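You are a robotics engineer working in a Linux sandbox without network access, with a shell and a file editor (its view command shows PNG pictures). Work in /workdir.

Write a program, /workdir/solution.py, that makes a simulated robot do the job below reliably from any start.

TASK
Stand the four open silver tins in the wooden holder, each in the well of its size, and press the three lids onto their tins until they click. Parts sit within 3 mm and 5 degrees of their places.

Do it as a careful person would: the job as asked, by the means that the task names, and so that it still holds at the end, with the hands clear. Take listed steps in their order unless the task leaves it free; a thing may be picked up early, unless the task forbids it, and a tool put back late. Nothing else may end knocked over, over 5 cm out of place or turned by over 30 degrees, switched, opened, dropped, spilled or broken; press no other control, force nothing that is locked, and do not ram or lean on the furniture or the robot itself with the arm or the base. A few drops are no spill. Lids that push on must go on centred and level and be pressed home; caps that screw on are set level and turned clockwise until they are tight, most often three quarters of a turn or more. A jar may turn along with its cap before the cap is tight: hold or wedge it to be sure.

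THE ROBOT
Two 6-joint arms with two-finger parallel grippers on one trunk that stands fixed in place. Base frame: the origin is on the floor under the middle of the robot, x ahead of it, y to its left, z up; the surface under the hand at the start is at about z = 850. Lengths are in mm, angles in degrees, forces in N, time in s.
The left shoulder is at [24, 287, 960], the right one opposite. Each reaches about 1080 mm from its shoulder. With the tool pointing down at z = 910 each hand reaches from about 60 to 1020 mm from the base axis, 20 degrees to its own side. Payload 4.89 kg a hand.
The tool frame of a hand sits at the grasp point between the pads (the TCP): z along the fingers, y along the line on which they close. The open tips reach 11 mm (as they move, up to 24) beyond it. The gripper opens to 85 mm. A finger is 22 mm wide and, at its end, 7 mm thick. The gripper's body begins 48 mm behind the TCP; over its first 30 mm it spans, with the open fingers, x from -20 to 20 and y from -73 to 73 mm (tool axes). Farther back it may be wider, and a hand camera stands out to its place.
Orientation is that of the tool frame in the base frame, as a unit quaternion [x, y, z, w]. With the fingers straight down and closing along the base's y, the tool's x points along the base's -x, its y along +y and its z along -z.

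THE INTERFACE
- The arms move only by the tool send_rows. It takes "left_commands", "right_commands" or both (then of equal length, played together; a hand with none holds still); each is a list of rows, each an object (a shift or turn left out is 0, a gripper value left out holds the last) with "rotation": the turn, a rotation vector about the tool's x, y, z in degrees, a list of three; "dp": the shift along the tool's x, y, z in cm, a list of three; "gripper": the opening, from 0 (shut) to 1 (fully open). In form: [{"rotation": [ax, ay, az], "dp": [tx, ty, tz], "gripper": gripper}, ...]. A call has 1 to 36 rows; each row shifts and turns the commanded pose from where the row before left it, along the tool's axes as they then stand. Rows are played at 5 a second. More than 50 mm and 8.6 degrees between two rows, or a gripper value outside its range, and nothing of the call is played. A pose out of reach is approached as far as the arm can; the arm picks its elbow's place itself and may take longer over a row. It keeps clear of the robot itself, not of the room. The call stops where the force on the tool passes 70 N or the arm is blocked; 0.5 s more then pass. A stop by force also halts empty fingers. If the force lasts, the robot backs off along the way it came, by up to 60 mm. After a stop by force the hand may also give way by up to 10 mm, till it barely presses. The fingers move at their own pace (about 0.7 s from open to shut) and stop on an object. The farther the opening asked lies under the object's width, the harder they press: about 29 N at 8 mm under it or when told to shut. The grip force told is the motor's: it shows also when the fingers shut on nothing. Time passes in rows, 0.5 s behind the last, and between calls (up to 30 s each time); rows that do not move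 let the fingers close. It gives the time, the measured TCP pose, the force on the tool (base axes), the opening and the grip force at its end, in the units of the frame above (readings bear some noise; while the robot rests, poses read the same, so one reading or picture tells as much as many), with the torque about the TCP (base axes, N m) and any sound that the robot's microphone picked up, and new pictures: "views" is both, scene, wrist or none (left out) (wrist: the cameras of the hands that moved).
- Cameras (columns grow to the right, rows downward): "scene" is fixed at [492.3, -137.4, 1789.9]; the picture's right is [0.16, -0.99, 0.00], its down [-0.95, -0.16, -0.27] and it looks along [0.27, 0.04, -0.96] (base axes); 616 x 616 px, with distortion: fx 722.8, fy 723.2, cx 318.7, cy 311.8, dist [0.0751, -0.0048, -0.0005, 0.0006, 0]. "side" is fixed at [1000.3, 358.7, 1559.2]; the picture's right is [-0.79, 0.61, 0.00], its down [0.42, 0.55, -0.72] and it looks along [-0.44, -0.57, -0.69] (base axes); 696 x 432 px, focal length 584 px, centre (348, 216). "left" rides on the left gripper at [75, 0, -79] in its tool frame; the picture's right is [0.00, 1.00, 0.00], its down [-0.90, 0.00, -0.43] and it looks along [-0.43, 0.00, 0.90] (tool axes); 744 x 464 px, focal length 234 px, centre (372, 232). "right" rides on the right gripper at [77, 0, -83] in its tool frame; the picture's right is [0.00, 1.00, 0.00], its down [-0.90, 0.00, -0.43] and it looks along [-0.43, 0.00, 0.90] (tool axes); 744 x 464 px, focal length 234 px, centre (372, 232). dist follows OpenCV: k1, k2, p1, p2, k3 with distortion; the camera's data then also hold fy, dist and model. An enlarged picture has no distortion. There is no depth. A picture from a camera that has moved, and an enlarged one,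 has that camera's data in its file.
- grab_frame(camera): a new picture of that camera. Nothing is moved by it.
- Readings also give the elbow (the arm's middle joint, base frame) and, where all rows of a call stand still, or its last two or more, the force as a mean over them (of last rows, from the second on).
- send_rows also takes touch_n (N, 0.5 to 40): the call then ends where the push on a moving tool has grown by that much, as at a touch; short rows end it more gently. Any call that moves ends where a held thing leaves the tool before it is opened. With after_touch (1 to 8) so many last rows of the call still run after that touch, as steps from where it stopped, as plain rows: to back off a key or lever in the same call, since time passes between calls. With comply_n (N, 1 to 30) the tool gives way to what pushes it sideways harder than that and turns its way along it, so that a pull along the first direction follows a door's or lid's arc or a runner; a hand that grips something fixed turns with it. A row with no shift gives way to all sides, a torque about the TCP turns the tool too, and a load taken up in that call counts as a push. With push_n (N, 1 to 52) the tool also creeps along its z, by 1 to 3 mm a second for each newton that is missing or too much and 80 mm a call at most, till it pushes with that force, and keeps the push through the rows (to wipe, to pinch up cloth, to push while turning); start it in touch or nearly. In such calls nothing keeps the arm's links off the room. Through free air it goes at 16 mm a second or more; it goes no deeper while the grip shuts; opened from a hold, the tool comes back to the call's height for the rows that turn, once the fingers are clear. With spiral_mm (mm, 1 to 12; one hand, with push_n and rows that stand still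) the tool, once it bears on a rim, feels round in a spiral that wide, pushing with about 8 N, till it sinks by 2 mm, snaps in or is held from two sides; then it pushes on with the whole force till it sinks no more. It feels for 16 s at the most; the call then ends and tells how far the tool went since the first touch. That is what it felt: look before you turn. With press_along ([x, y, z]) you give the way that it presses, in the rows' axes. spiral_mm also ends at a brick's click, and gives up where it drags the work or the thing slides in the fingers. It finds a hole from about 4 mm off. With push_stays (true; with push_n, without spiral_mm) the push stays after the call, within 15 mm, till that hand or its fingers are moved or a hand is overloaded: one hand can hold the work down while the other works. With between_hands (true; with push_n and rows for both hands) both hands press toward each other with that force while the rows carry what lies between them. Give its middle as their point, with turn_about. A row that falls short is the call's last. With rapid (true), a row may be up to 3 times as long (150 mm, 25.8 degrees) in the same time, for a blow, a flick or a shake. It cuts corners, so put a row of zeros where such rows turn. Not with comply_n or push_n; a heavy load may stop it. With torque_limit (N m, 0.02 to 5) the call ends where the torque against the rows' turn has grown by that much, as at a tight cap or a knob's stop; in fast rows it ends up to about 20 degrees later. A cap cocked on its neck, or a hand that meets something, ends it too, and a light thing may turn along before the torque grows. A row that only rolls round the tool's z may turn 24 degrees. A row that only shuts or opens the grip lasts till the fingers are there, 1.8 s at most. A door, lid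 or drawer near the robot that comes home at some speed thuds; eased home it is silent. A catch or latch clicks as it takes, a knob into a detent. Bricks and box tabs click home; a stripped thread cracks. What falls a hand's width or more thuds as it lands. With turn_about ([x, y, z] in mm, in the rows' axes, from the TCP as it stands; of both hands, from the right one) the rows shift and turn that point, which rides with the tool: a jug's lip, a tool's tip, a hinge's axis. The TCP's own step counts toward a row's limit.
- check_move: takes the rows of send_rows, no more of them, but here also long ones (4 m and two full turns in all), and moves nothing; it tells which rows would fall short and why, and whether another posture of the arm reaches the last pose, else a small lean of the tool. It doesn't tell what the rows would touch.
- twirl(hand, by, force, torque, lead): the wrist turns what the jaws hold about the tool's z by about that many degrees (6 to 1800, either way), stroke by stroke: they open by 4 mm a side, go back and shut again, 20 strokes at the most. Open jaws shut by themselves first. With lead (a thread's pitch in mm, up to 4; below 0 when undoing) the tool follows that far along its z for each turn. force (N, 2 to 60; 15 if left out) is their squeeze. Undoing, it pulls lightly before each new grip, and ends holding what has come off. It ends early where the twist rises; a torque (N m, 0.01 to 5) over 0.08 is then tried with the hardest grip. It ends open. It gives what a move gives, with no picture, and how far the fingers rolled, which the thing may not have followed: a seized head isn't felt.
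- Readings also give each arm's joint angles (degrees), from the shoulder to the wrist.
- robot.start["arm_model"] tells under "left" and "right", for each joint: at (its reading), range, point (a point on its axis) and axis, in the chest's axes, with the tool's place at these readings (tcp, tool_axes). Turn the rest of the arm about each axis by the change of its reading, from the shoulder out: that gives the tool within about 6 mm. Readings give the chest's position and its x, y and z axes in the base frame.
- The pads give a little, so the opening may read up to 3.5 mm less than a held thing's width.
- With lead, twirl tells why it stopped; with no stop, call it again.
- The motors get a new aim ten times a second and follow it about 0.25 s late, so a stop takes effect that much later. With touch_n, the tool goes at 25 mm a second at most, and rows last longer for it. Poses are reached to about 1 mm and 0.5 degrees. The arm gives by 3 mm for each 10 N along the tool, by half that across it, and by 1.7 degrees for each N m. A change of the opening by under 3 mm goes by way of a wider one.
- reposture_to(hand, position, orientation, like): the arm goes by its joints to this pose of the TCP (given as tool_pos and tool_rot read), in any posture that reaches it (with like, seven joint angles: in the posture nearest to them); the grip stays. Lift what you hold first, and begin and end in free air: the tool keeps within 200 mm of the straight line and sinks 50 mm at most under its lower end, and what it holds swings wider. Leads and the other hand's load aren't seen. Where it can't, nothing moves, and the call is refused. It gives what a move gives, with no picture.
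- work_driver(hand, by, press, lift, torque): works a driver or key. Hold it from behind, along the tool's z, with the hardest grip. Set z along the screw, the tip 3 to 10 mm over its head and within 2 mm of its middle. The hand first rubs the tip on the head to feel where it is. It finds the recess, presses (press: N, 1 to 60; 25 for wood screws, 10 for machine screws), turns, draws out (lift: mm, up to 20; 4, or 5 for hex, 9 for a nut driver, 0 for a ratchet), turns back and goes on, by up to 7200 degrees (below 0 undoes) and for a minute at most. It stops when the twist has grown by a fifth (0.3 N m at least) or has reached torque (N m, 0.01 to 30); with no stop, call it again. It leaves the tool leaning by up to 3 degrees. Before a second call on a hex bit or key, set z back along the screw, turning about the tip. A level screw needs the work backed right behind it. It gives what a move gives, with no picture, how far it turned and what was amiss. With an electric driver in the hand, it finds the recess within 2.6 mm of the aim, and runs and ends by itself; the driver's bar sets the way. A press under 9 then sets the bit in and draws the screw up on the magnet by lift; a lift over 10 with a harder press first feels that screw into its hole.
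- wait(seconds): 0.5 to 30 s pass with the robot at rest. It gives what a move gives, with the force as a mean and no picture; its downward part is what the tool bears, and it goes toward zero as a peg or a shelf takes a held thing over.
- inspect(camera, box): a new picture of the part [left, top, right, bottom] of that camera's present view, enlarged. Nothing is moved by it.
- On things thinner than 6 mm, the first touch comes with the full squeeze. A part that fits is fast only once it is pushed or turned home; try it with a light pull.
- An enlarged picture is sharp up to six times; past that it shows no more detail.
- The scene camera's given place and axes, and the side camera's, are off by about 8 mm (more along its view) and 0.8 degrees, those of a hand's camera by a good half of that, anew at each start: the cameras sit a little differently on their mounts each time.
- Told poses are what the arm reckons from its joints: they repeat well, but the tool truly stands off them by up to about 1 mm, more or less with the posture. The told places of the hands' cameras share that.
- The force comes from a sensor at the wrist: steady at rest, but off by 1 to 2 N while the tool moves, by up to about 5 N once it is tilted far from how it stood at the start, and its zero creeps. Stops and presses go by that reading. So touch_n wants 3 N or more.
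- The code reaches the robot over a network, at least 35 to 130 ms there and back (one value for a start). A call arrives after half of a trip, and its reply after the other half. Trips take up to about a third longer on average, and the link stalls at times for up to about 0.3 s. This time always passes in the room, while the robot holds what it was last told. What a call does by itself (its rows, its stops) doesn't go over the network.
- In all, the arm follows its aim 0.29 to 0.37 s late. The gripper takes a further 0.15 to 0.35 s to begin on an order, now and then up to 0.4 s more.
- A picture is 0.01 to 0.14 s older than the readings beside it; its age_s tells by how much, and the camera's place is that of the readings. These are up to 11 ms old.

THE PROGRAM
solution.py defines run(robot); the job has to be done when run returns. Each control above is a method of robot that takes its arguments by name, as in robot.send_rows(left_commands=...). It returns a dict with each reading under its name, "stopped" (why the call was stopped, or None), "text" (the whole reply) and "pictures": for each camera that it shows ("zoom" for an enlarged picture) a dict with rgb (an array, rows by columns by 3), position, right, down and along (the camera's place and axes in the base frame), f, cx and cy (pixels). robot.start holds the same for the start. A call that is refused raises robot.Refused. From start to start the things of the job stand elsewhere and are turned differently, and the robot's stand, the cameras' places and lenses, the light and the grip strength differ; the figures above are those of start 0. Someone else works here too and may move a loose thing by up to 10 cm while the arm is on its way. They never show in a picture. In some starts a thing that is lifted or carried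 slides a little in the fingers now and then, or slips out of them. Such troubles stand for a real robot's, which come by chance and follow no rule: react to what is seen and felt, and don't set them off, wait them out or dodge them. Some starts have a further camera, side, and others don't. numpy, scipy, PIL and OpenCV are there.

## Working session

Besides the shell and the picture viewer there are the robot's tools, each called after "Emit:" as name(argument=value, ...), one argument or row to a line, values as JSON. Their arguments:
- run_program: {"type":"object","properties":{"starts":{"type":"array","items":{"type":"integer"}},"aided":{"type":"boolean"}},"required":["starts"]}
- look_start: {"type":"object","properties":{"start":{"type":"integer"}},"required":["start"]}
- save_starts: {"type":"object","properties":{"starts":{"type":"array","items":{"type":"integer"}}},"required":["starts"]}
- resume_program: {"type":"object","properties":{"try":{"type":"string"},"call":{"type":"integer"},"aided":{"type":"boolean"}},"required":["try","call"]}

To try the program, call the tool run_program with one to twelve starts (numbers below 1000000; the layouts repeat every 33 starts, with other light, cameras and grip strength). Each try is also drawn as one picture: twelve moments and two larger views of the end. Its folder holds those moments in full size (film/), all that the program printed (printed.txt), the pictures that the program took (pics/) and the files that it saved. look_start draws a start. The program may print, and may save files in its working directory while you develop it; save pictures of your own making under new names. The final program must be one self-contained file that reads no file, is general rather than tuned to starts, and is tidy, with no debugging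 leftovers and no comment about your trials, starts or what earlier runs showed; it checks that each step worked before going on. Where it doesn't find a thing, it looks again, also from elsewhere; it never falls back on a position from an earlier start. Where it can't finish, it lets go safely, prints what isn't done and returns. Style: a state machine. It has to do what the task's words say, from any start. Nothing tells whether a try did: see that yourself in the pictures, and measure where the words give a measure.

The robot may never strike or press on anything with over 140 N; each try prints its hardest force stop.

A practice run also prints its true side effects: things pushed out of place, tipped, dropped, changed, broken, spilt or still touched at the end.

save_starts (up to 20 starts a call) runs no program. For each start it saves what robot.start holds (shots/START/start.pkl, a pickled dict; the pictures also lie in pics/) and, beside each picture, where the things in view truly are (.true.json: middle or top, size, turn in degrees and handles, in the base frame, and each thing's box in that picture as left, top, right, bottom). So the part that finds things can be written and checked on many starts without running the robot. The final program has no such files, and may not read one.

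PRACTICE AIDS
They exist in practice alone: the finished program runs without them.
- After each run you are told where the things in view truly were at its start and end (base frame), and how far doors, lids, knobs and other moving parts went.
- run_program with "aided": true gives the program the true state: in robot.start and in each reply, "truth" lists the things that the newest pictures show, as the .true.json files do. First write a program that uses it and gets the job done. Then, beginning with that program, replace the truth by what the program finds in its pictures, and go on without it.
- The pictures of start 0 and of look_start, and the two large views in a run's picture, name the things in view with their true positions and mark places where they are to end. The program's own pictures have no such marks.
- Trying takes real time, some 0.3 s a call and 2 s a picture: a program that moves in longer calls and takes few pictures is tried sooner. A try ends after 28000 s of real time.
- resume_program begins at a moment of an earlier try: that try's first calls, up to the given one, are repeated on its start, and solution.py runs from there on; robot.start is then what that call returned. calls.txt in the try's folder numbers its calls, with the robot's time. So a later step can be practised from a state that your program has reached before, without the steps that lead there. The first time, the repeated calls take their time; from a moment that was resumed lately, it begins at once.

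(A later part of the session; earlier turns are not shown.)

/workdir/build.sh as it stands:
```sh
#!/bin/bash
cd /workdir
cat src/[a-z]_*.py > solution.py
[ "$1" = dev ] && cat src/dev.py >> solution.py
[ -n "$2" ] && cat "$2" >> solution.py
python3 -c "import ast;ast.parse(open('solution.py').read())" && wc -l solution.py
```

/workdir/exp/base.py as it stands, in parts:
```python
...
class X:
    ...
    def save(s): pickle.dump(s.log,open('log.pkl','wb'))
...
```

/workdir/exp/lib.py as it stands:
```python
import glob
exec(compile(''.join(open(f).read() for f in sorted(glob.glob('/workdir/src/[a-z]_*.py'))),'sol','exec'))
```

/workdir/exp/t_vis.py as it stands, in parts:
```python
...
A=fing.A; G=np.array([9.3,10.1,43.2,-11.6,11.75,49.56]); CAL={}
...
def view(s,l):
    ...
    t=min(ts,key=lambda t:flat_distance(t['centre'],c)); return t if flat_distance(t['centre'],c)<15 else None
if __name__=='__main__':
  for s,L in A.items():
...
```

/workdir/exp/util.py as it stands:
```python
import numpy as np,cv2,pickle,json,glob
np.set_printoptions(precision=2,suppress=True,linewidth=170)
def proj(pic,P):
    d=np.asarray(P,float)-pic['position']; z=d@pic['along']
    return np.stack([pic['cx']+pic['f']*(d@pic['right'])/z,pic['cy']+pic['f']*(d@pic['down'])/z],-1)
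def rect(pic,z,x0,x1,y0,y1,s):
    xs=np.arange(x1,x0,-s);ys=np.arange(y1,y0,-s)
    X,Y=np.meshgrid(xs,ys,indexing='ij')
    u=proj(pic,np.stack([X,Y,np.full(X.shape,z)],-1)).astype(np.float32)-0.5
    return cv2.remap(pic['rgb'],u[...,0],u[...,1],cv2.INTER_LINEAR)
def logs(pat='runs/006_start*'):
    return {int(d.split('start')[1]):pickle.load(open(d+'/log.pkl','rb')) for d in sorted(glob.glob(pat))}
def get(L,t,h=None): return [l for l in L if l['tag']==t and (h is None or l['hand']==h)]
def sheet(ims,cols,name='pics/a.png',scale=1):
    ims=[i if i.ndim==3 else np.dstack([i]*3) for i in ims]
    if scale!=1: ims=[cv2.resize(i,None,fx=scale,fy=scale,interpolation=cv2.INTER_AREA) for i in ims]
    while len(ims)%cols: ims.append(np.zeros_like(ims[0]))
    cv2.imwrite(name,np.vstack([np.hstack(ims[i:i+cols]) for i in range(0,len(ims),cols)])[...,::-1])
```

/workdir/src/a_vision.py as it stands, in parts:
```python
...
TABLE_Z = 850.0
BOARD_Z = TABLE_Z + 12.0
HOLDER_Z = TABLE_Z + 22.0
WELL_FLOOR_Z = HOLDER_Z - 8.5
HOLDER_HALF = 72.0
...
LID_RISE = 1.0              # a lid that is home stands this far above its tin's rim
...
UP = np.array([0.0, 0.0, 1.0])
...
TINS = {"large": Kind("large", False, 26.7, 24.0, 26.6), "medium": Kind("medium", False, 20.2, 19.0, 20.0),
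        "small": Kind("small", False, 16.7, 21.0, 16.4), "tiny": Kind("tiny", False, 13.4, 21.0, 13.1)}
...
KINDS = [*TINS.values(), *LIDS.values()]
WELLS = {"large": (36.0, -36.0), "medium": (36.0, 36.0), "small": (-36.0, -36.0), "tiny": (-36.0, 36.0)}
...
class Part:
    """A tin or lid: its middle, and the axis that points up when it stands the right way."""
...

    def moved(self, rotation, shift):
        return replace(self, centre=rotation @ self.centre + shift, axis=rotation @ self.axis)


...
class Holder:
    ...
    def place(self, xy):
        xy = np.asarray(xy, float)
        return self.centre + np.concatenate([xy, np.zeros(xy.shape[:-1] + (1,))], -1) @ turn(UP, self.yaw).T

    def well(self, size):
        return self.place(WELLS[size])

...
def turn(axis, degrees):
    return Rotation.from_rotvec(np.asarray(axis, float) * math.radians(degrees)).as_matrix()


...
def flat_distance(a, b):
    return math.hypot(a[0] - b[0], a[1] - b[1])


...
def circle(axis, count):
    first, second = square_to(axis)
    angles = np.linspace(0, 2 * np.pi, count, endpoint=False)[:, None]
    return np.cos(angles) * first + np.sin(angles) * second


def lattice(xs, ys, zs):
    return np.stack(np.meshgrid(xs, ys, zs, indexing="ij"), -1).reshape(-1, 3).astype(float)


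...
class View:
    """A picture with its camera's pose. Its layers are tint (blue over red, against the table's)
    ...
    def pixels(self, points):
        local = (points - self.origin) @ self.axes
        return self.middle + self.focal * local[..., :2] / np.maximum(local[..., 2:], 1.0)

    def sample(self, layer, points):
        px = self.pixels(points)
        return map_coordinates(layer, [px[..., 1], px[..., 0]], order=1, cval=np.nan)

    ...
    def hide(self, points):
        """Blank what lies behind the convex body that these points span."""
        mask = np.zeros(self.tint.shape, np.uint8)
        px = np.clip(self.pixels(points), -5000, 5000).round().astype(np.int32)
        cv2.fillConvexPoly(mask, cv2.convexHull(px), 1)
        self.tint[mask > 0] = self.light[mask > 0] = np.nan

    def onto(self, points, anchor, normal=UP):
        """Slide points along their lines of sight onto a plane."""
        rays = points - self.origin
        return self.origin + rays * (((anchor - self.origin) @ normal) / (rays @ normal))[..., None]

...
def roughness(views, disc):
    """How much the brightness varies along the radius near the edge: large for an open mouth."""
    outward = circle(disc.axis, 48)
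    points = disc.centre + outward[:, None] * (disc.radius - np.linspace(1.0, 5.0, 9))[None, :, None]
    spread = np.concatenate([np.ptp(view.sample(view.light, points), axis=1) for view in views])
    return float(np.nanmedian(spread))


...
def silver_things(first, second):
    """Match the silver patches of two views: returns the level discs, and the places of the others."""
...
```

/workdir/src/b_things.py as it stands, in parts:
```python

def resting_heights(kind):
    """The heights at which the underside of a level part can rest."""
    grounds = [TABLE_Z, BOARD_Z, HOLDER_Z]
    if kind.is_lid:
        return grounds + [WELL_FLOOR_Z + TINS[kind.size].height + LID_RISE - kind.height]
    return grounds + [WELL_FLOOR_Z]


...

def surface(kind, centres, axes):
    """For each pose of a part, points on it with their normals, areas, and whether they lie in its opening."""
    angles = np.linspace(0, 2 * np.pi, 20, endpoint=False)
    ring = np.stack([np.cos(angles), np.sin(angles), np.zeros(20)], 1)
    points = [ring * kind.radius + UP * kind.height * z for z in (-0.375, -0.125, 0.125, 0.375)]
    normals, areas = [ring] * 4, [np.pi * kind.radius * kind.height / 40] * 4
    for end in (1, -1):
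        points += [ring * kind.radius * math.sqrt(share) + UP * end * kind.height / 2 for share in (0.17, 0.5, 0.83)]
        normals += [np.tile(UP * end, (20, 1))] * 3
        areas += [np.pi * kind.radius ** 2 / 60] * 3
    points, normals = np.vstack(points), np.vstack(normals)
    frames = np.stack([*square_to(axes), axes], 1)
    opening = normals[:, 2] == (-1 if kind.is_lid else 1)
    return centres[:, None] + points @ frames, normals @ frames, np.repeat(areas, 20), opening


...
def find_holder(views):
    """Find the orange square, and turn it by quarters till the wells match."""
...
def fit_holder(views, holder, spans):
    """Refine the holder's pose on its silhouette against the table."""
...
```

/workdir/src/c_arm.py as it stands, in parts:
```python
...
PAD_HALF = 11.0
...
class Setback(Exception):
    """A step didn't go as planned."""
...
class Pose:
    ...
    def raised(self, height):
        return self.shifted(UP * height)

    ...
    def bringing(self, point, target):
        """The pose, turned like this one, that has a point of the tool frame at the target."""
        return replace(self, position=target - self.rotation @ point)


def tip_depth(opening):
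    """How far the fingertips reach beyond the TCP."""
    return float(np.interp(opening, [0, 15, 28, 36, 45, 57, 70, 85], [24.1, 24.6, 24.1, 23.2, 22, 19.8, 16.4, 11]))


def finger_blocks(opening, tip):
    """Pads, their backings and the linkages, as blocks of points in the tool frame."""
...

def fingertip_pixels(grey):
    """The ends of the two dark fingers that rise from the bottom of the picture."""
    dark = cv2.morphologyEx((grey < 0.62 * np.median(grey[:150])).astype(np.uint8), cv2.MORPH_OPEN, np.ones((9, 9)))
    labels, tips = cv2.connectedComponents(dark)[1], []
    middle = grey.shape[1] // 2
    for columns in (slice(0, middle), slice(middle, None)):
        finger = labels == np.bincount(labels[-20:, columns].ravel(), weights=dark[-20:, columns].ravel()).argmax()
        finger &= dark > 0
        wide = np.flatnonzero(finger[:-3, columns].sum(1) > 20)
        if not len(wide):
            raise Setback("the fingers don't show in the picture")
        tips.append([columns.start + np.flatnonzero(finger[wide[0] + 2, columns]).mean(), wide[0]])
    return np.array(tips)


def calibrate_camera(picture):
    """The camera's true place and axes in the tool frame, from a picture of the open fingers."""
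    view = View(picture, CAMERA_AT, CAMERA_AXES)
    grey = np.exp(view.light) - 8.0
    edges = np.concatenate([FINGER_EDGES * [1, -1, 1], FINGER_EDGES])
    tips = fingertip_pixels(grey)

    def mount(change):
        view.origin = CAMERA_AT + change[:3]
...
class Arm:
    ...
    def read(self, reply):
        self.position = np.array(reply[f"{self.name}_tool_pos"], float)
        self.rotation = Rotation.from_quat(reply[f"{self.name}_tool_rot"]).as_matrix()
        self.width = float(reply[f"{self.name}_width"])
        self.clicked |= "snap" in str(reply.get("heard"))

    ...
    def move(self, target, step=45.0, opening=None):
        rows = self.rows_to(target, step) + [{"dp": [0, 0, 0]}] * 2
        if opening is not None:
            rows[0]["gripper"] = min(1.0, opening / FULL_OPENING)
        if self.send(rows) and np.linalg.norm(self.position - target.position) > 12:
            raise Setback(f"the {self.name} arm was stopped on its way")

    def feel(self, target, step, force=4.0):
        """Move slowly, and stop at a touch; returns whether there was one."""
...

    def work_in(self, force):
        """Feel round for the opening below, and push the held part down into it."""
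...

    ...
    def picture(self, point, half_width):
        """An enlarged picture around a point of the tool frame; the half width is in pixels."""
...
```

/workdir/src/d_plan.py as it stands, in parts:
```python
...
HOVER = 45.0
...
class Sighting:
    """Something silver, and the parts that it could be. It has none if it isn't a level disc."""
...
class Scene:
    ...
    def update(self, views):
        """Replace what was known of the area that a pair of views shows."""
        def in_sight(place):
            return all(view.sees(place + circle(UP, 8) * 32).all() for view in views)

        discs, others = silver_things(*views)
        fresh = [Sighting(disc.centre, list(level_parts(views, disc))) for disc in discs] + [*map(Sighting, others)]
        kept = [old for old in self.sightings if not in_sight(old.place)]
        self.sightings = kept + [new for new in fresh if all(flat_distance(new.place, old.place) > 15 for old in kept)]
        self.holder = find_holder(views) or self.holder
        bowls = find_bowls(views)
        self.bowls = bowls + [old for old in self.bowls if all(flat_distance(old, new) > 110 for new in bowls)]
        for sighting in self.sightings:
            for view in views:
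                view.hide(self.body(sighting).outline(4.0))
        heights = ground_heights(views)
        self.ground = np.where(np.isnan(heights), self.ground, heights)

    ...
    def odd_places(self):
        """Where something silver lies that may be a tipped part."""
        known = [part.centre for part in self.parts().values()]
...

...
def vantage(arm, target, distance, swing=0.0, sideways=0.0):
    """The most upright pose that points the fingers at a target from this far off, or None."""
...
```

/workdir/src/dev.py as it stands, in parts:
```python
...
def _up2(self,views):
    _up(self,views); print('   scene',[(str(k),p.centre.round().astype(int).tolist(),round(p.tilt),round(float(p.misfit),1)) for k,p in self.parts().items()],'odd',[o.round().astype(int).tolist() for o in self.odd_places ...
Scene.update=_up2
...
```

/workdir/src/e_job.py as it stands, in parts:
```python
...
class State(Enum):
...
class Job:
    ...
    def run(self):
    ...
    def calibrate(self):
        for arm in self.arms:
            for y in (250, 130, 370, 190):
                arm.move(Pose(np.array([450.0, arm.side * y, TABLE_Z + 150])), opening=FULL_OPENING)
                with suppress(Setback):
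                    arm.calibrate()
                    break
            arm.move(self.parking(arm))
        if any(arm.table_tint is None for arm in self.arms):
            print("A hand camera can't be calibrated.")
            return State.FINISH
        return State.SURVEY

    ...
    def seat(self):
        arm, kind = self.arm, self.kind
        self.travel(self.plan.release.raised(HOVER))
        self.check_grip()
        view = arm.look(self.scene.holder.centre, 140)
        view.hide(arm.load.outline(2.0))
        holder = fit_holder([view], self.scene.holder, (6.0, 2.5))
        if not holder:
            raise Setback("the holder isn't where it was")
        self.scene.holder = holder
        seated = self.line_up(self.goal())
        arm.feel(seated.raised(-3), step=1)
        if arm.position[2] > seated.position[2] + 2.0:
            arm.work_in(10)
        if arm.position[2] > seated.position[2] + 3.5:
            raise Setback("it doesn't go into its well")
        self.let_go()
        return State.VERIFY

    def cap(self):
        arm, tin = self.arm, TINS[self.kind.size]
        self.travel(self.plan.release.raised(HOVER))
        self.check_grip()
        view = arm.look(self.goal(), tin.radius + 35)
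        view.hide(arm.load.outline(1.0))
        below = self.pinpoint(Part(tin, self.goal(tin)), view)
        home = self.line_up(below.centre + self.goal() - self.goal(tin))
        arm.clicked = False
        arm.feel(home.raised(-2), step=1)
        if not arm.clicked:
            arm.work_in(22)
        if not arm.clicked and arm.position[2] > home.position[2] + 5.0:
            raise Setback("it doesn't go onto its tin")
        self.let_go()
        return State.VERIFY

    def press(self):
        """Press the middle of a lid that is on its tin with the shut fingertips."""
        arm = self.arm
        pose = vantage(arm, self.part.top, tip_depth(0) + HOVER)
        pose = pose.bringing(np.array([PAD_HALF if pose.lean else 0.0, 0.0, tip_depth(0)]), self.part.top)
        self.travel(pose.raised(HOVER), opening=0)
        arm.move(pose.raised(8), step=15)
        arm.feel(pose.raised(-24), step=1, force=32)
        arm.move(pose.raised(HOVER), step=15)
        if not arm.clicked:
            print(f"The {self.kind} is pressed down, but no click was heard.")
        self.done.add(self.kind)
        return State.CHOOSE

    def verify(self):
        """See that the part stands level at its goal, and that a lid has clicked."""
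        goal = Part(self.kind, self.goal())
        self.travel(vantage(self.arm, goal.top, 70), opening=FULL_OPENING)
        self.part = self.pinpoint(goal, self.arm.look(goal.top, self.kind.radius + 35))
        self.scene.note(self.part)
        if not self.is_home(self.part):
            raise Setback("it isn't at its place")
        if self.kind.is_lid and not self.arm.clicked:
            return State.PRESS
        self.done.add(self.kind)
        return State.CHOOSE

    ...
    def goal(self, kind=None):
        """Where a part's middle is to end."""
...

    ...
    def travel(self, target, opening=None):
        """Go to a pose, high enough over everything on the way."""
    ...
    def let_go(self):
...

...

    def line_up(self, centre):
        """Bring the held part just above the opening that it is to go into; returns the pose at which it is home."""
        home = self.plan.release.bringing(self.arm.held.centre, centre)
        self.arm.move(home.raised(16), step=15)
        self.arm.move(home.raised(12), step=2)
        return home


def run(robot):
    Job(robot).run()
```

View /workdir/runs/007_start29/film.png

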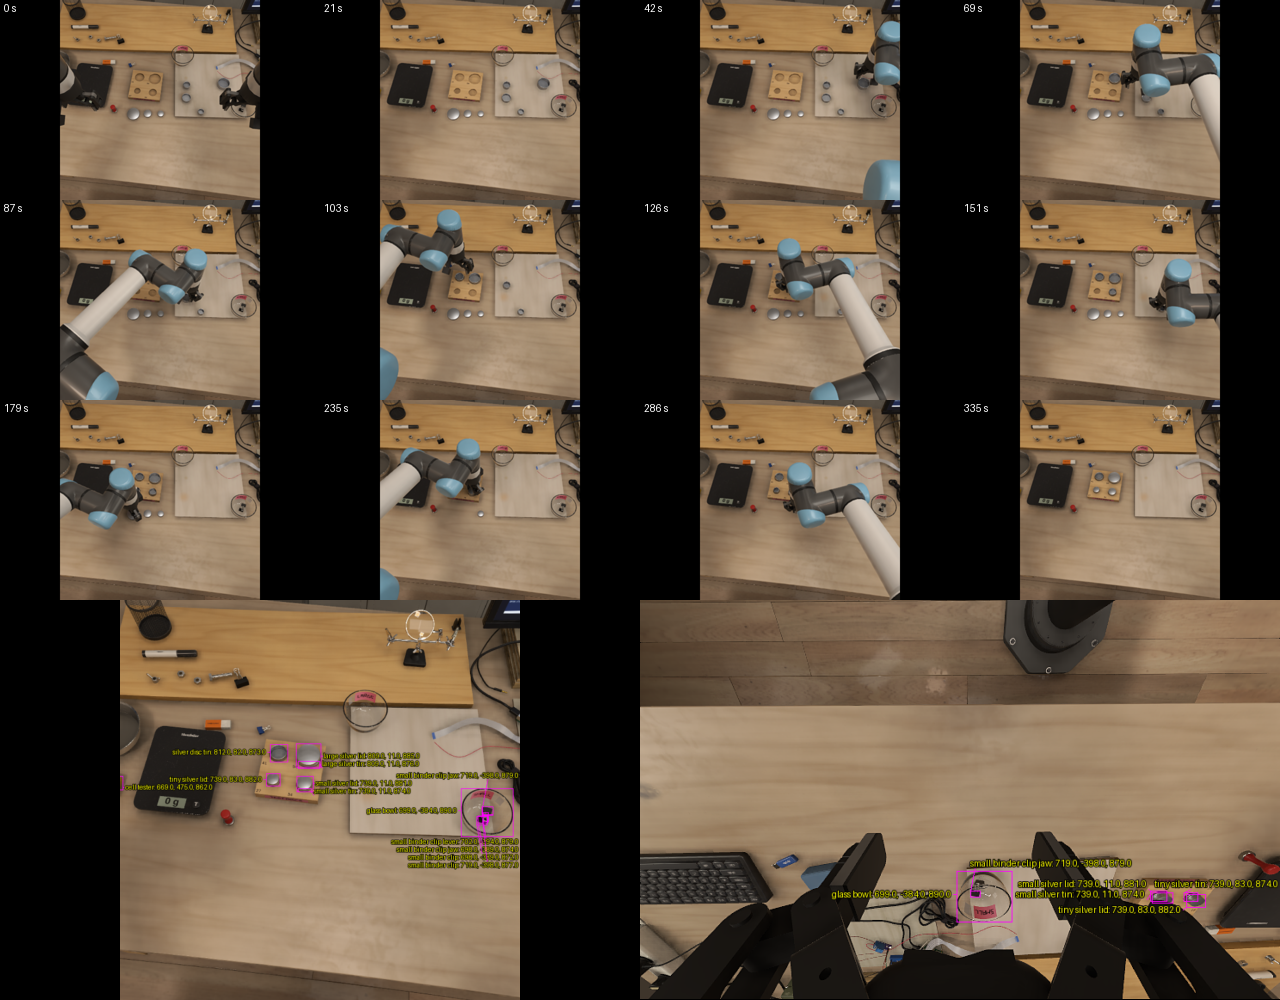

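```bash
cd /workdir && cat > exp/t5.py <<'EOF'
import sys; sys.path.insert(0,'exp')
from t_vis import *
acc=[]
for s,L in A.items():
    T=L[-1]['truth']; H0=np.array(T['pick-up magnet']['centre'])+[135,-125,0]; H0[2]=872
    for h in('right','left'):
        for tag in('holder 135','holder 65'):
            for l in get(L,tag,h):
                V=view(s,l); F=fit_holder([V],Holder(H0,0.),(6,2))
                g=np.arange(-85,85,.2); P=F.place(lattice(g,g,[0])[:,:2]).reshape(len(g),len(g),3)
                im=V.sample(V.light,P); im-=np.nanmedian(im[350:500,350:500]); acc.append(im)
m=np.nanmean(acc,0); im=np.nan_to_num(m*170+190).clip(0,255).astype(np.uint8); im=np.dstack([im]*3)
im2=im.copy()
for k,t in TINS.items():
    x,y=WELLS[k]; cv2.circle(im2,(int((y+85)*5),int((x+85)*5)),int((t.radius+.9)*5),(255,0,0),1)
cv2.rectangle(im2,(65,65),(785,785),(255,0,0),1)
sheet([im,im2],2); np.save('exp/holder_mean.npy',m)
EOF
python3 exp/t5.py quat 2>/dev/null
```

```text
(no output)
```

View /workdir/pics/a.png

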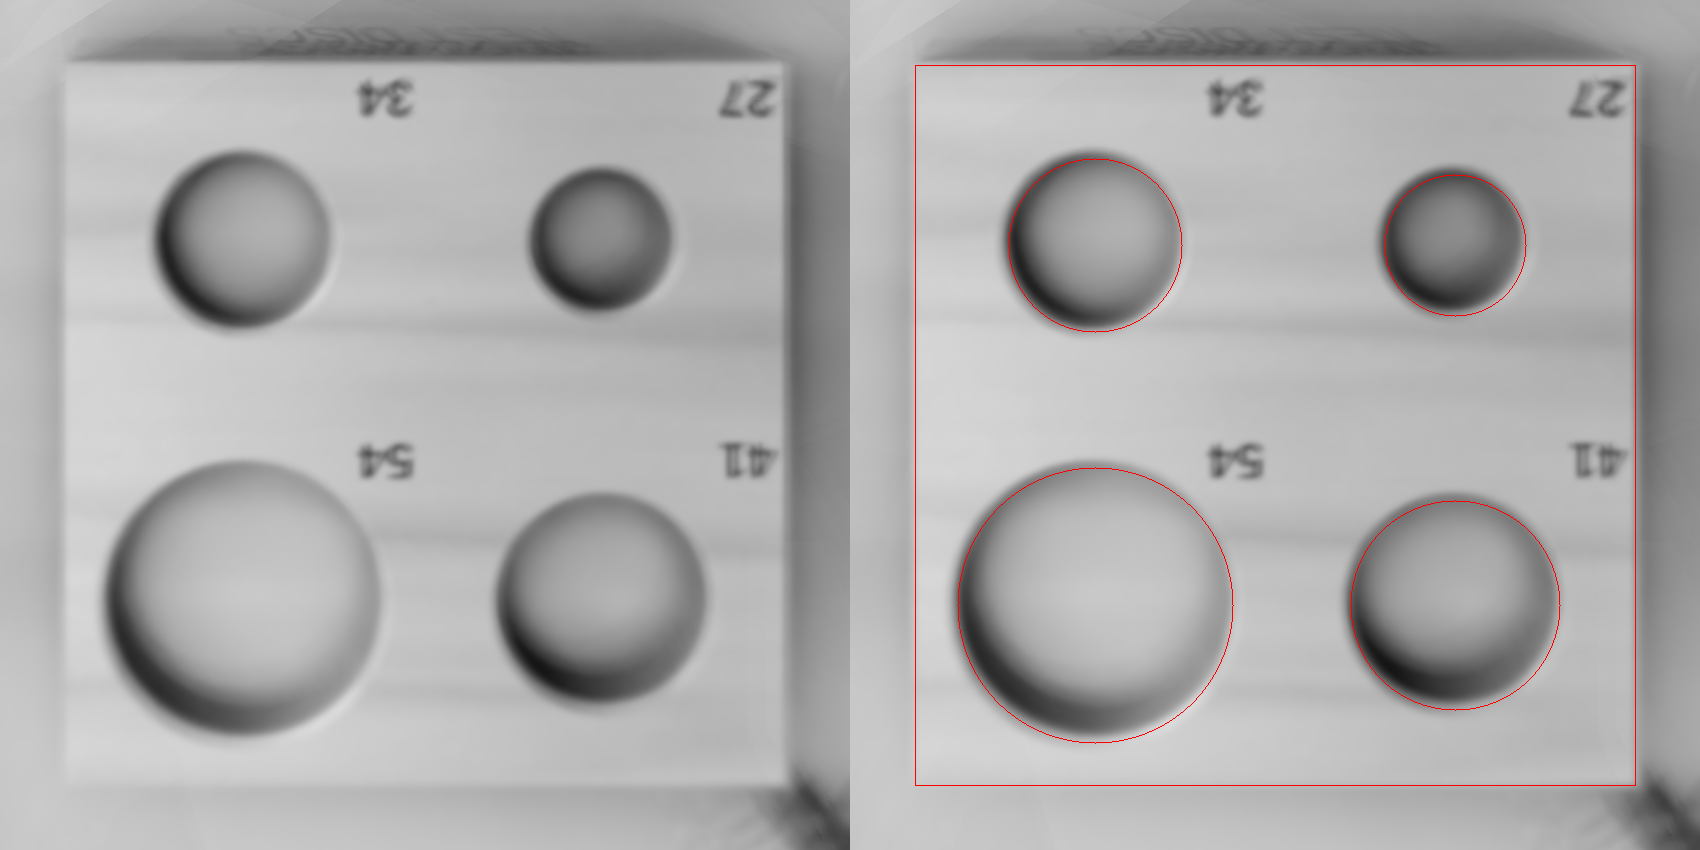

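```bash
cd /workdir && cat > exp/dl.py <<'EOF'
import sys; sys.path.insert(0,'/workdir/exp')
from lib import *
import pickle,glob
from util import sheet
np.set_printoptions(precision=2,suppress=True,linewidth=200)
def load(run): return pickle.load(open(glob.glob(f'/workdir/runs/{run}/log.pkl')[0],'rb'))
def pic(l): return dict(rgb=cv2.imdecode(l['jpg'],1),f=l['f'],cx=l['cx'],cy=l['cy'])
def view(l):
    v=View(pic(l),l['origin'],l['axes'],l['tint'])
    for b in finger_blocks(l['width'],tip_depth(l['width'])+.5): v.hide(l['position']+(b*[1.1,1,1])@l['rotation'].T)
    return v
def draw(im,v,P,col=(255,0,0),r=1):
    for u in v.pixels(np.atleast_2d(P)): cv2.circle(im,(int(round(u[0])),int(round(u[1]))),r,col,-1)
    return im
if __name__=='__main__':
    L=load(sys.argv[1]); idx=[int(a) for a in sys.argv[2:]]
    ims=[cv2.putText(pic(L[i])['rgb'],f"{i} {L[i]['state']} {L[i]['kind']}",(5,25),0,.8,(255,255,0),2) for i in idx]
    n=len(ims); sheet(ims,1 if n==1 else 2 if n<=4 else 3 if n<=9 else 4,scale=1 if n<=2 else .8 if n<=4 else .6 if n<=9 else .5)
EOF
python3 exp/dl.py 007_start29 0 1 2 12
```

```text
(no output)
```

View /workdir/pics/a.png

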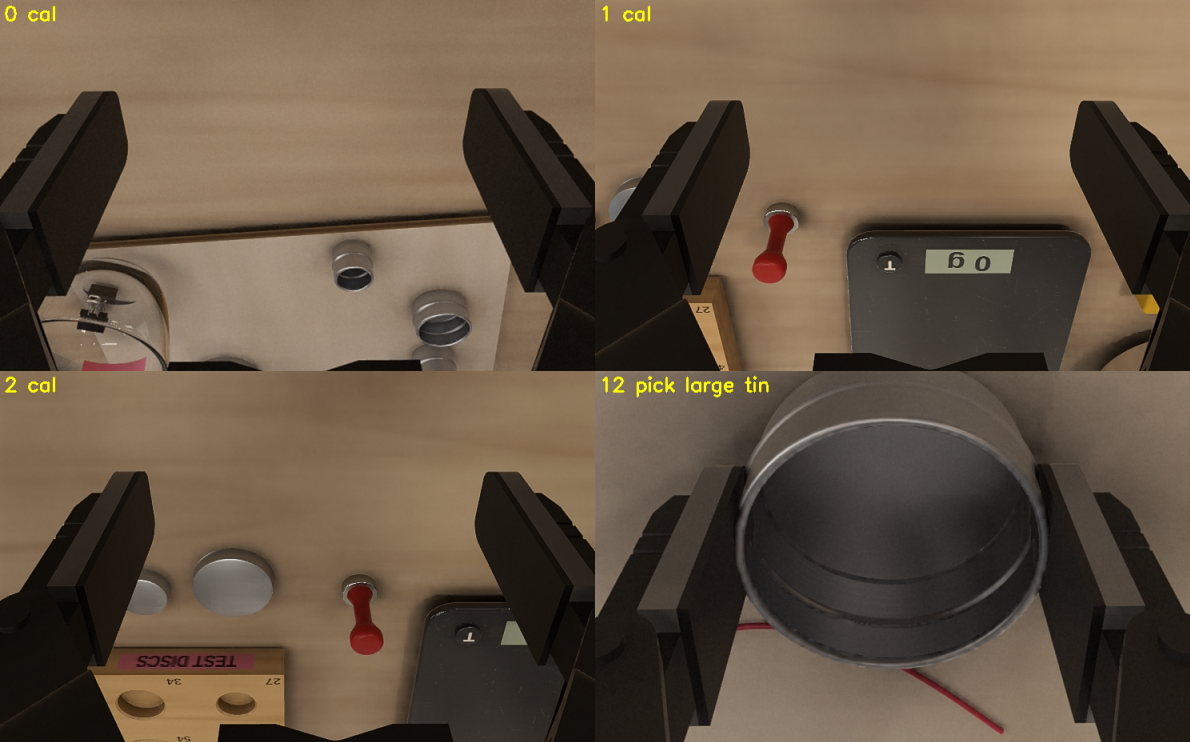

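```bash
cd /workdir && cat > exp/ed.py <<'EOF'
def sub(name,old,new,count=1):
    p='/workdir/src/'+name; s=open(p).read()
    assert s.count(old)>=1,(name,old)
    assert count!=1 or s.count(old)==1,('many',name,old)
    open(p,'w').write(s.replace(old,new))
def between(name,start,end,new):
    p='/workdir/src/'+name; s=open(p).read()
    i=s.index(start); j=s.index(end,i+1) if end else len(s)
    open(p,'w').write(s[:i]+new+s[j:])
EOF
python3 - <<'EOF'
import sys; sys.path.insert(0,'exp')
from ed import *
between('c_arm.py','def fingertip_pixels','def calibrate_camera','''def fingertip_pixels(grey):
    """The ends of the two dark fingers that rise from the bottom corners of the picture."""
    dark = cv2.morphologyEx((grey < 0.62 * np.median(grey[:150])).astype(np.uint8), cv2.MORPH_OPEN, np.ones((9, 9)))
    labels, third, tips = cv2.connectedComponents(dark)[1], grey.shape[1] // 3, []
    for corner, first_column in ((3, 0), (-4, 2 * third)):
        finger = ((labels == labels[-4, corner]) & (dark > 0))[:, first_column:first_column + third]
        wide = np.flatnonzero(finger[:-3].sum(1) > 20)
        if not len(wide):
            raise Setback("the fingers don't show in the picture")
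        tips.append([first_column + np.flatnonzero(finger[wide[0]:wide[0] + 3].any(0)).mean(), wide[0]])
    return np.array(tips)


''')
sub('e_job.py','[450.0, arm.side * y, TABLE_Z + 150]','[440.0, arm.side * y, TABLE_Z + 120]')
between('b_things.py','def resting_heights','def surface','''def resting_heights(kind, place, holder):
    """The heights at which the underside of a level part can rest at a place."""
    if not holder or np.abs((place - holder.centre) @ turn(UP, holder.yaw))[:2].max() > HOLDER_HALF:
        return [TABLE_Z, BOARD_Z]
    heights = [HOLDER_Z]
    for size, tin in TINS.items():
        miss = flat_distance(place, holder.well(size))
        if miss < tin.radius - kind.radius + 6:
            heights.append(WELL_FLOOR_Z)
        if miss < tin.radius and kind.is_lid:
            heights.append(WELL_FLOOR_Z + tin.height + (LID_RISE - kind.height if size == kind.size else 0.0))
    return heights


def level_parts(views, disc, holder):
    """What a level disc could be, each with its misfit: any tin or lid, either way up."""
    openness = (roughness(views, disc) - 0.3) / 0.06
    for kind, upright in product(KINDS, (True, False)):
        is_open = upright != kind.is_lid
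        radius = kind.face_radius if upright else kind.radius - (0.0 if is_open else 1.0)
        tops = np.add(resting_heights(kind, disc.centre, holder), kind.height)
        top = tops[np.abs(tops - disc.centre[2]).argmin()]
        misfit = (((disc.radius - radius) / 0.6) ** 2 + ((top - disc.centre[2]) / 3.0) ** 2
                  + min(9.0, max(0.0, 1 - openness if is_open else 1 + openness) ** 2) + (0.0 if upright else 3.0))
        face = np.mean([view.onto(disc.centre, UP * top) for view in views], axis=0)
        yield Part(kind, face - UP * kind.height / 2, UP if upright else -UP, misfit)


''')
sub('d_plan.py','''        discs, others = silver_things(*views)
        fresh = [Sighting(disc.centre, list(level_parts(views, disc))) for disc in discs] + [*map(Sighting, others)]
''','''        self.holder = find_holder(views) or self.holder
        discs, others = silver_things(*views)
        fresh = [Sighting(disc.centre, list(level_parts(views, disc, self.holder))) for disc in discs]
        fresh += [Sighting(place) for place in others]
''')
sub('d_plan.py','''        self.holder = find_holder(views) or self.holder
        bowls =''','''        bowls =''')
between('e_job.py','        seated = self.line_up(self.goal())','    def cap(self)','''        if self.insert(self.goal(), 8) > 3.0:
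            raise Setback("it doesn't go into its well")
        self.let_go()
        return State.VERIFY

''')
between('e_job.py','        home = self.line_up(below','    def verify(self)','''        arm.clicked = False
        if self.insert(below.centre + self.goal() - self.goal(tin), 14) > 4.5 and not arm.clicked:
            raise Setback("it doesn't go onto its tin")
        self.let_go()
        return State.VERIFY

    def press(self):
        """Press the middle of a lid that is on its tin with the shut fingertips."""
        arm = self.arm
        pose = vantage(arm, self.part.top, tip_depth(0) + HOVER)
        pose = pose.bringing(np.array([PAD_HALF if pose.lean else 0.0, 0.0, tip_depth(0)]), self.part.top)
        self.travel(pose.raised(HOVER), opening=0)
        arm.move(pose.raised(8), step=15)
        arm.feel(pose.raised(-24), step=1, force=30)
        arm.move(pose.raised(HOVER), step=15)
        if not arm.clicked:
            print(f"The {self.kind} is pressed down, but no click was heard.")
        self.done.add(self.kind)
        return State.CHOOSE

''')
sub('e_job.py','if self.kind.is_lid and not self.arm.clicked:','if self.kind.is_lid:')
sub('e_job.py','"""See that the part stands level at its goal, and that a lid has clicked."""','"""See that the part stands level at its goal."""')
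between('e_job.py','    def line_up','def run(robot)','''    def insert(self, centre, force):
        """Lower the held part till its middle is at this centre; returns by how much it stays above."""
        arm = self.arm
        home = self.plan.release.bringing(arm.held.centre, centre)
        arm.move(home.raised(16), step=15)
        arm.move(home.raised(12), step=2)
        arm.feel(home.raised(-4), step=1)
        if arm.position[2] > home.position[2] + 4.5:
            arm.work_in(force)
        if arm.position[2] > home.position[2] + 0.5 and not arm.clicked:
            arm.feel(arm.pose.raised(-12), step=1, force=force)
        return arm.position[2] - home.position[2]


''')
sub('e_job.py','''        arm.clicked = False
        if self.insert''','''        if self.insert''')
sub('e_job.py','''        home = self.plan.release.bringing(arm.held.centre, centre)
''','''        home, arm.clicked = self.plan.release.bringing(arm.held.centre, centre), False
''')
sub('dev.py',"'odd',[o.round().astype(int).tolist() for o in self.odd_places()]","'odd',len(self.odd_places())")
sub('dev.py',"[:150]","[:60]")
EOF
./build.sh dev
```

```text
1374 solution.py
```

Emit:
run_program(
  starts=[0,9,17],
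  aided=true,
)

```text
start 0: the program ran to its end; ended at 17 s after 13 calls; force stops 0; side effects: none; picture: runs/008_start0/film.png
truly, at the start (base frame, mm): tiny silver tin middle [720.0, -320.0, 866.0], turned -80.0 degrees; small silver tin middle [909.0, -203.0, 873.0], turned -95.0 degrees; silver disc tin middle [806.0, -186.0, 871.0], turned 37.0 degrees; large silver tin middle [869.0, -288.0, 874.0], turned -28.0 degrees; tiny silver lid middle [740.0, -105.0, 855.0], turned -90.0 degrees; small silver lid middle [743.0, -39.0, 855.0], turned -75.0 degrees; large silver lid middle [746.0, 45.0, 855.0], turned -108.0 degrees; glass bowl middle [768.0, -410.0, 890.0], turned -95.0 degrees; small binder clip lever middle [771.0, -420.0, 879.0], turned to -0.0 degrees (shut 0.0, open 160.0); small binder clip lever middle [771.0, -420.0, 876.0], turned to -0.0 degrees (shut 0.0, open 160.0); small binder clip jaw middle [767.0, -414.0, 874.0], turned to -0.0 degrees (shut 0.0, open 38.0); small binder clip middle [766.0, -414.0, 872.0], turned -115.0 degrees; small binder clip jaw middle [787.0, -425.0, 879.0], turned to -0.0 degrees (shut 0.0, open 38.0); small binder clip middle [787.0, -425.0, 877.0], turned 71.0 degrees; pick-up magnet middle [740.0, 120.0, 872.0], turned -90.0 degrees; kitchen scale tare button middle [764.0, 195.0, 869.0], slid to -0.0 (shut 0.0, open 2.0)
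truly, at the end (base frame, mm): tiny silver tin middle [720.0, -320.0, 866.0], turned -80.0 degrees; small silver tin middle [909.0, -203.0, 873.0], turned -95.0 degrees; silver disc tin middle [806.0, -186.0, 871.0], turned 37.0 degrees; large silver tin middle [869.0, -288.0, 874.0], turned -28.0 degrees; tiny silver lid middle [740.0, -105.0, 855.0], turned -90.0 degrees; small silver lid middle [743.0, -39.0, 855.0], turned -75.0 degrees; large silver lid middle [746.0, 45.0, 855.0], turned -108.0 degrees; glass bowl middle [768.0, -410.0, 890.0], turned -95.0 degrees; small binder clip jaw middle [767.0, -414.0, 874.0], turned to -0.0 degrees (shut 0.0, open 38.0); small binder clip lever middle [771.0, -420.0, 879.0], turned to -0.0 degrees (shut 0.0, open 160.0); small binder clip middle [766.0, -414.0, 872.0], turned -115.0 degrees; small binder clip lever middle [771.0, -420.0, 876.0], turned to -0.0 degrees (shut 0.0, open 160.0); aa battery middle [737.0, 550.0, 857.0], turned -82.0 degrees; cell tester middle [769.0, 425.0, 862.0], turned -90.0 degrees; small binder clip jaw middle [787.0, -425.0, 879.0], turned to -0.0 degrees (shut 0.0, open 38.0); small binder clip middle [787.0, -425.0, 877.0], turned 71.0 degrees
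truly, parts that move: small binder clip lever turns from 0 (shut) to 160 (open) degrees: -0 at the start, -0 to -0 on the way, -0 at the end; small binder clip lever turns from 0 (shut) to 160 (open) degrees: -0 at the start, -0 to -0 on the way, -0 at the end; small binder clip jaw turns from 0 (shut) to 38 (open) degrees: -0 at the start, -0 to -0 on the way, -0 at the end; small binder clip jaw turns from 0 (shut) to 38 (open) degrees: -0 at the start, -0 to -0 on the way, -0 at the end; kitchen scale tare button slides from 0 (shut) to 2 (open) mm: -0 at the start, -0 to -0 on the way, -0 at the end; small binder clip jaw turns from 0 (shut) to 38 (open) degrees: -0 at the start, -0 to -0 on the way, -0 at the end; small binder clip lever turns from 0 (shut) to 160 (open) degrees: -0 at the start, -0 to -0 on the way, -0 at the end
A hand camera can't be calibrated.
Not in place: large tin, medium tin, small tin, tiny tin, large lid, small lid, tiny lid. t 17.4

start 9: the program ran to its end; ended at 703 s after 430 calls; force stops 0; side effects: none; picture: runs/008_start9/film.png
truly, at the start (base frame, mm): tiny silver tin middle [725.0, -258.0, 863.0], turned 94.0 degrees; small silver tin middle [930.0, -137.0, 873.0], turned 78.0 degrees; silver disc tin middle [842.0, -157.0, 871.0], turned 93.0 degrees; large silver tin middle [901.0, -246.0, 874.0], turned -108.0 degrees; tiny silver lid middle [717.0, -61.0, 855.0], turned -95.0 degrees; small silver lid middle [759.0, 8.0, 855.0], turned -104.0 degrees; large silver lid middle [727.0, 104.0, 855.0], turned -82.0 degrees; glass bowl middle [799.0, -384.0, 890.0], turned -90.0 degrees; small binder clip jaw middle [798.0, -389.0, 874.0], turned to -0.0 degrees (shut 0.0, open 38.0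); pick-up magnet middle [740.0, 170.0, 872.0], turned -90.0 degrees; small binder clip lever middle [802.0, -394.0, 879.0], turned to -0.0 degrees (shut 0.0, open 160.0); small binder clip middle [798.0, -388.0, 872.0], turned -109.0 degrees; small binder clip lever middle [802.0, -393.0, 876.0], turned to -0.0 degrees (shut 0.0, open 160.0)
truly, at the end (base frame, mm): tiny silver tin middle [535.0, 117.0, 863.0], turned 128.0 degrees; small silver tin middle [839.0, 7.0, 874.0], turned 60.0 degrees; silver disc tin middle [909.0, 80.0, 873.0], turned -6.0 degrees; large silver tin middle [910.0, 8.0, 876.0], turned -88.0 degrees; tiny silver lid middle [717.0, -61.0, 855.0], turned -95.0 degrees; small silver lid middle [839.0, 7.0, 881.0], turned -114.0 degrees; large silver lid middle [910.0, 8.0, 884.0], turned -92.0 degrees; cell tester middle [769.0, 475.0, 862.0], turned -90.0 degrees; aa battery middle [737.0, 600.0, 857.0], turned -82.0 degrees; glass bowl middle [799.0, -384.0, 890.0], turned -90.0 degrees; small binder clip jaw middle [798.0, -389.0, 874.0], turned to -0.0 degrees (shut 0.0, open 38.0); small binder clip middle [798.0, -388.0, 872.0], turned -109.0 degrees; small binder clip lever middle [802.0, -394.0, 879.0], turned to -0.0 degrees (shut 0.0, open 160.0); small binder clip lever middle [802.0, -393.0, 876.0], turned to -0.0 degrees (shut 0.0, open 160.0)
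truly, parts that move: small binder clip jaw turns from 0 (shut) to 38 (open) degrees: -0 at the start, -0 to -0 on the way, -0 at the end; small binder clip lever turns from 0 (shut) to 160 (open) degrees: -0 at the start, -0 to -0 on the way, -0 at the end; small binder clip lever turns from 0 (shut) to 160 (open) degrees: -0 at the start, -0 to -0 on the way, -0 at the end; small binder clip jaw turns from 0 (shut) to 38 (open) degrees: -0 at the start, -0 to -0 on the way, -0 at the end; small binder clip jaw turns from 0 (shut) to 38 (open) degrees: -0 at the start, -0 to -0 on the way, -0 at the end; kitchen scale tare button slides from 0 (shut) to 2 (open) mm: -0 at the start, -0 to -0 on the way, -0 at the end; cell tester test button slides from 0 (shut) to 5 (open) mm: -0 at the start, -0 to -0 on the way, -0 at the end; small binder clip lever turns from 0 (shut) to 160 (open) degrees: -0 at the start, -0 to -0 on the way, -0 at the end
seat (medium tin): the holder isn't where it was
seat (medium tin): the holder isn't where it was
seat (medium tin): the holder isn't where it was
pick (small tin): the small tin isn't where it was expected
pick (tiny tin): no hand can get at it
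pick (tiny tin): no hand can get at it
pick (tiny tin): no hand can get at it
pick (tiny tin): no hand can get at it
pick (tiny tin): no hand can get at it
pick (tiny tin): no hand can get at it
pick (tiny tin): no hand can get at it
Not in place: tiny tin, tiny lid. t 702.9

start 17: the program ran to its end; ended at 17 s after 13 calls; force stops 0; side effects: none; picture: runs/008_start17/film.png
truly, at the start (base frame, mm): tiny silver tin middle [674.0, -142.0, 863.0], turned -85.0 degrees; small silver tin middle [852.0, -18.0, 873.0], turned 83.0 degrees; silver disc tin middle [787.0, -28.0, 871.0], turned -90.0 degrees; large silver tin middle [835.0, -115.0, 874.0], turned -90.0 degrees; tiny silver lid middle [687.0, 100.0, 855.0], turned -109.0 degrees; small silver lid middle [700.0, 164.0, 855.0], turned -151.0 degrees; large silver lid middle [689.0, 245.0, 855.0], turned -124.0 degrees; pick-up magnet middle [690.0, 320.0, 872.0], turned -90.0 degrees; kitchen scale tare button middle [714.0, 395.0, 869.0], slid to -0.0 (shut 0.0, open 2.0); glass bowl middle [749.0, -234.0, 890.0], turned -90.0 degrees; small binder clip jaw middle [748.0, -239.0, 874.0], turned to -0.0 degrees (shut 0.0, open 38.0); small binder clip lever middle [752.0, -244.0, 879.0], turned to -0.0 degrees (shut 0.0, open 160.0); small binder clip middle [748.0, -239.0, 872.0], turned -109.0 degrees; small binder clip lever middle [752.0, -244.0, 876.0], turned to -0.0 degrees (shut 0.0, open 160.0); small binder clip jaw middle [769.0, -248.0, 879.0], turned to -0.0 degrees (shut 0.0, open 38.0); small binder clip middle [769.0, -248.0, 877.0], turned 77.0 degrees
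truly, at the end (base frame, mm): tiny silver tin middle [674.0, -142.0, 863.0], turned -85.0 degrees; small silver tin middle [852.0, -18.0, 873.0], turned 83.0 degrees; silver disc tin middle [787.0, -28.0, 871.0], turned -90.0 degrees; large silver tin middle [835.0, -115.0, 874.0], turned -90.0 degrees; tiny silver lid middle [687.0, 100.0, 855.0], turned -109.0 degrees; small silver lid middle [700.0, 164.0, 855.0], turned -151.0 degrees; large silver lid middle [689.0, 245.0, 855.0], turned -124.0 degrees; pick-up magnet middle [690.0, 320.0, 872.0], turned -90.0 degrees; kitchen scale tare button middle [714.0, 395.0, 869.0], slid to -0.0 (shut 0.0, open 2.0); foam screen wiper middle [730.0, -570.0, 865.0]; cell tester spring contact middle [686.0, 655.0, 869.0], slid to -0.0 (shut 0.0, open 1.0); cell tester test button middle [740.0, 594.0, 876.0], slid to -0.0 (shut 0.0, open 5.0); usb stick middle [700.0, -650.0, 854.0], turned -65.0 degrees; cell tester middle [719.0, 625.0, 862.0], turned -90.0 degrees; glass bowl middle [749.0, -234.0, 890.0], turned -90.0 degrees; small binder clip lever middle [752.0, -244.0, 879.0], turned to -0.0 degrees (shut 0.0, open 160.0)
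truly, parts that move: kitchen scale tare button slides from 0 (shut) to 2 (open) mm: -0 at the start, -0 to -0 on the way, -0 at the end; small binder clip jaw turns from 0 (shut) to 38 (open) degrees: -0 at the start, -0 to -0 on the way, -0 at the end; small binder clip lever turns from 0 (shut) to 160 (open) degrees: -0 at the start, -0 to -0 on the way, -0 at the end; small binder clip lever turns from 0 (shut) to 160 (open) degrees: -0 at the start, -0 to -0 on the way, -0 at the end; small binder clip jaw turns from 0 (shut) to 38 (open) degrees: -0 at the start, -0 to -0 on the way, -0 at the end; cell tester test button slides from 0 (shut) to 5 (open) mm: -0 at the start, -0 to -0 on the way, -0 at the end; small binder clip jaw turns from 0 (shut) to 38 (open) degrees: -0 at the start, -0 to -0 on the way, -0 at the end; cell tester spring contact slides from 0 (shut) to 1 (open) mm: -0 at the start, -0 to -0 on the way, -0 at the end
A hand camera can't be calibrated.
Not in place: large tin, medium tin, small tin, tiny tin, large lid, small lid, tiny lid. t 17.2
```

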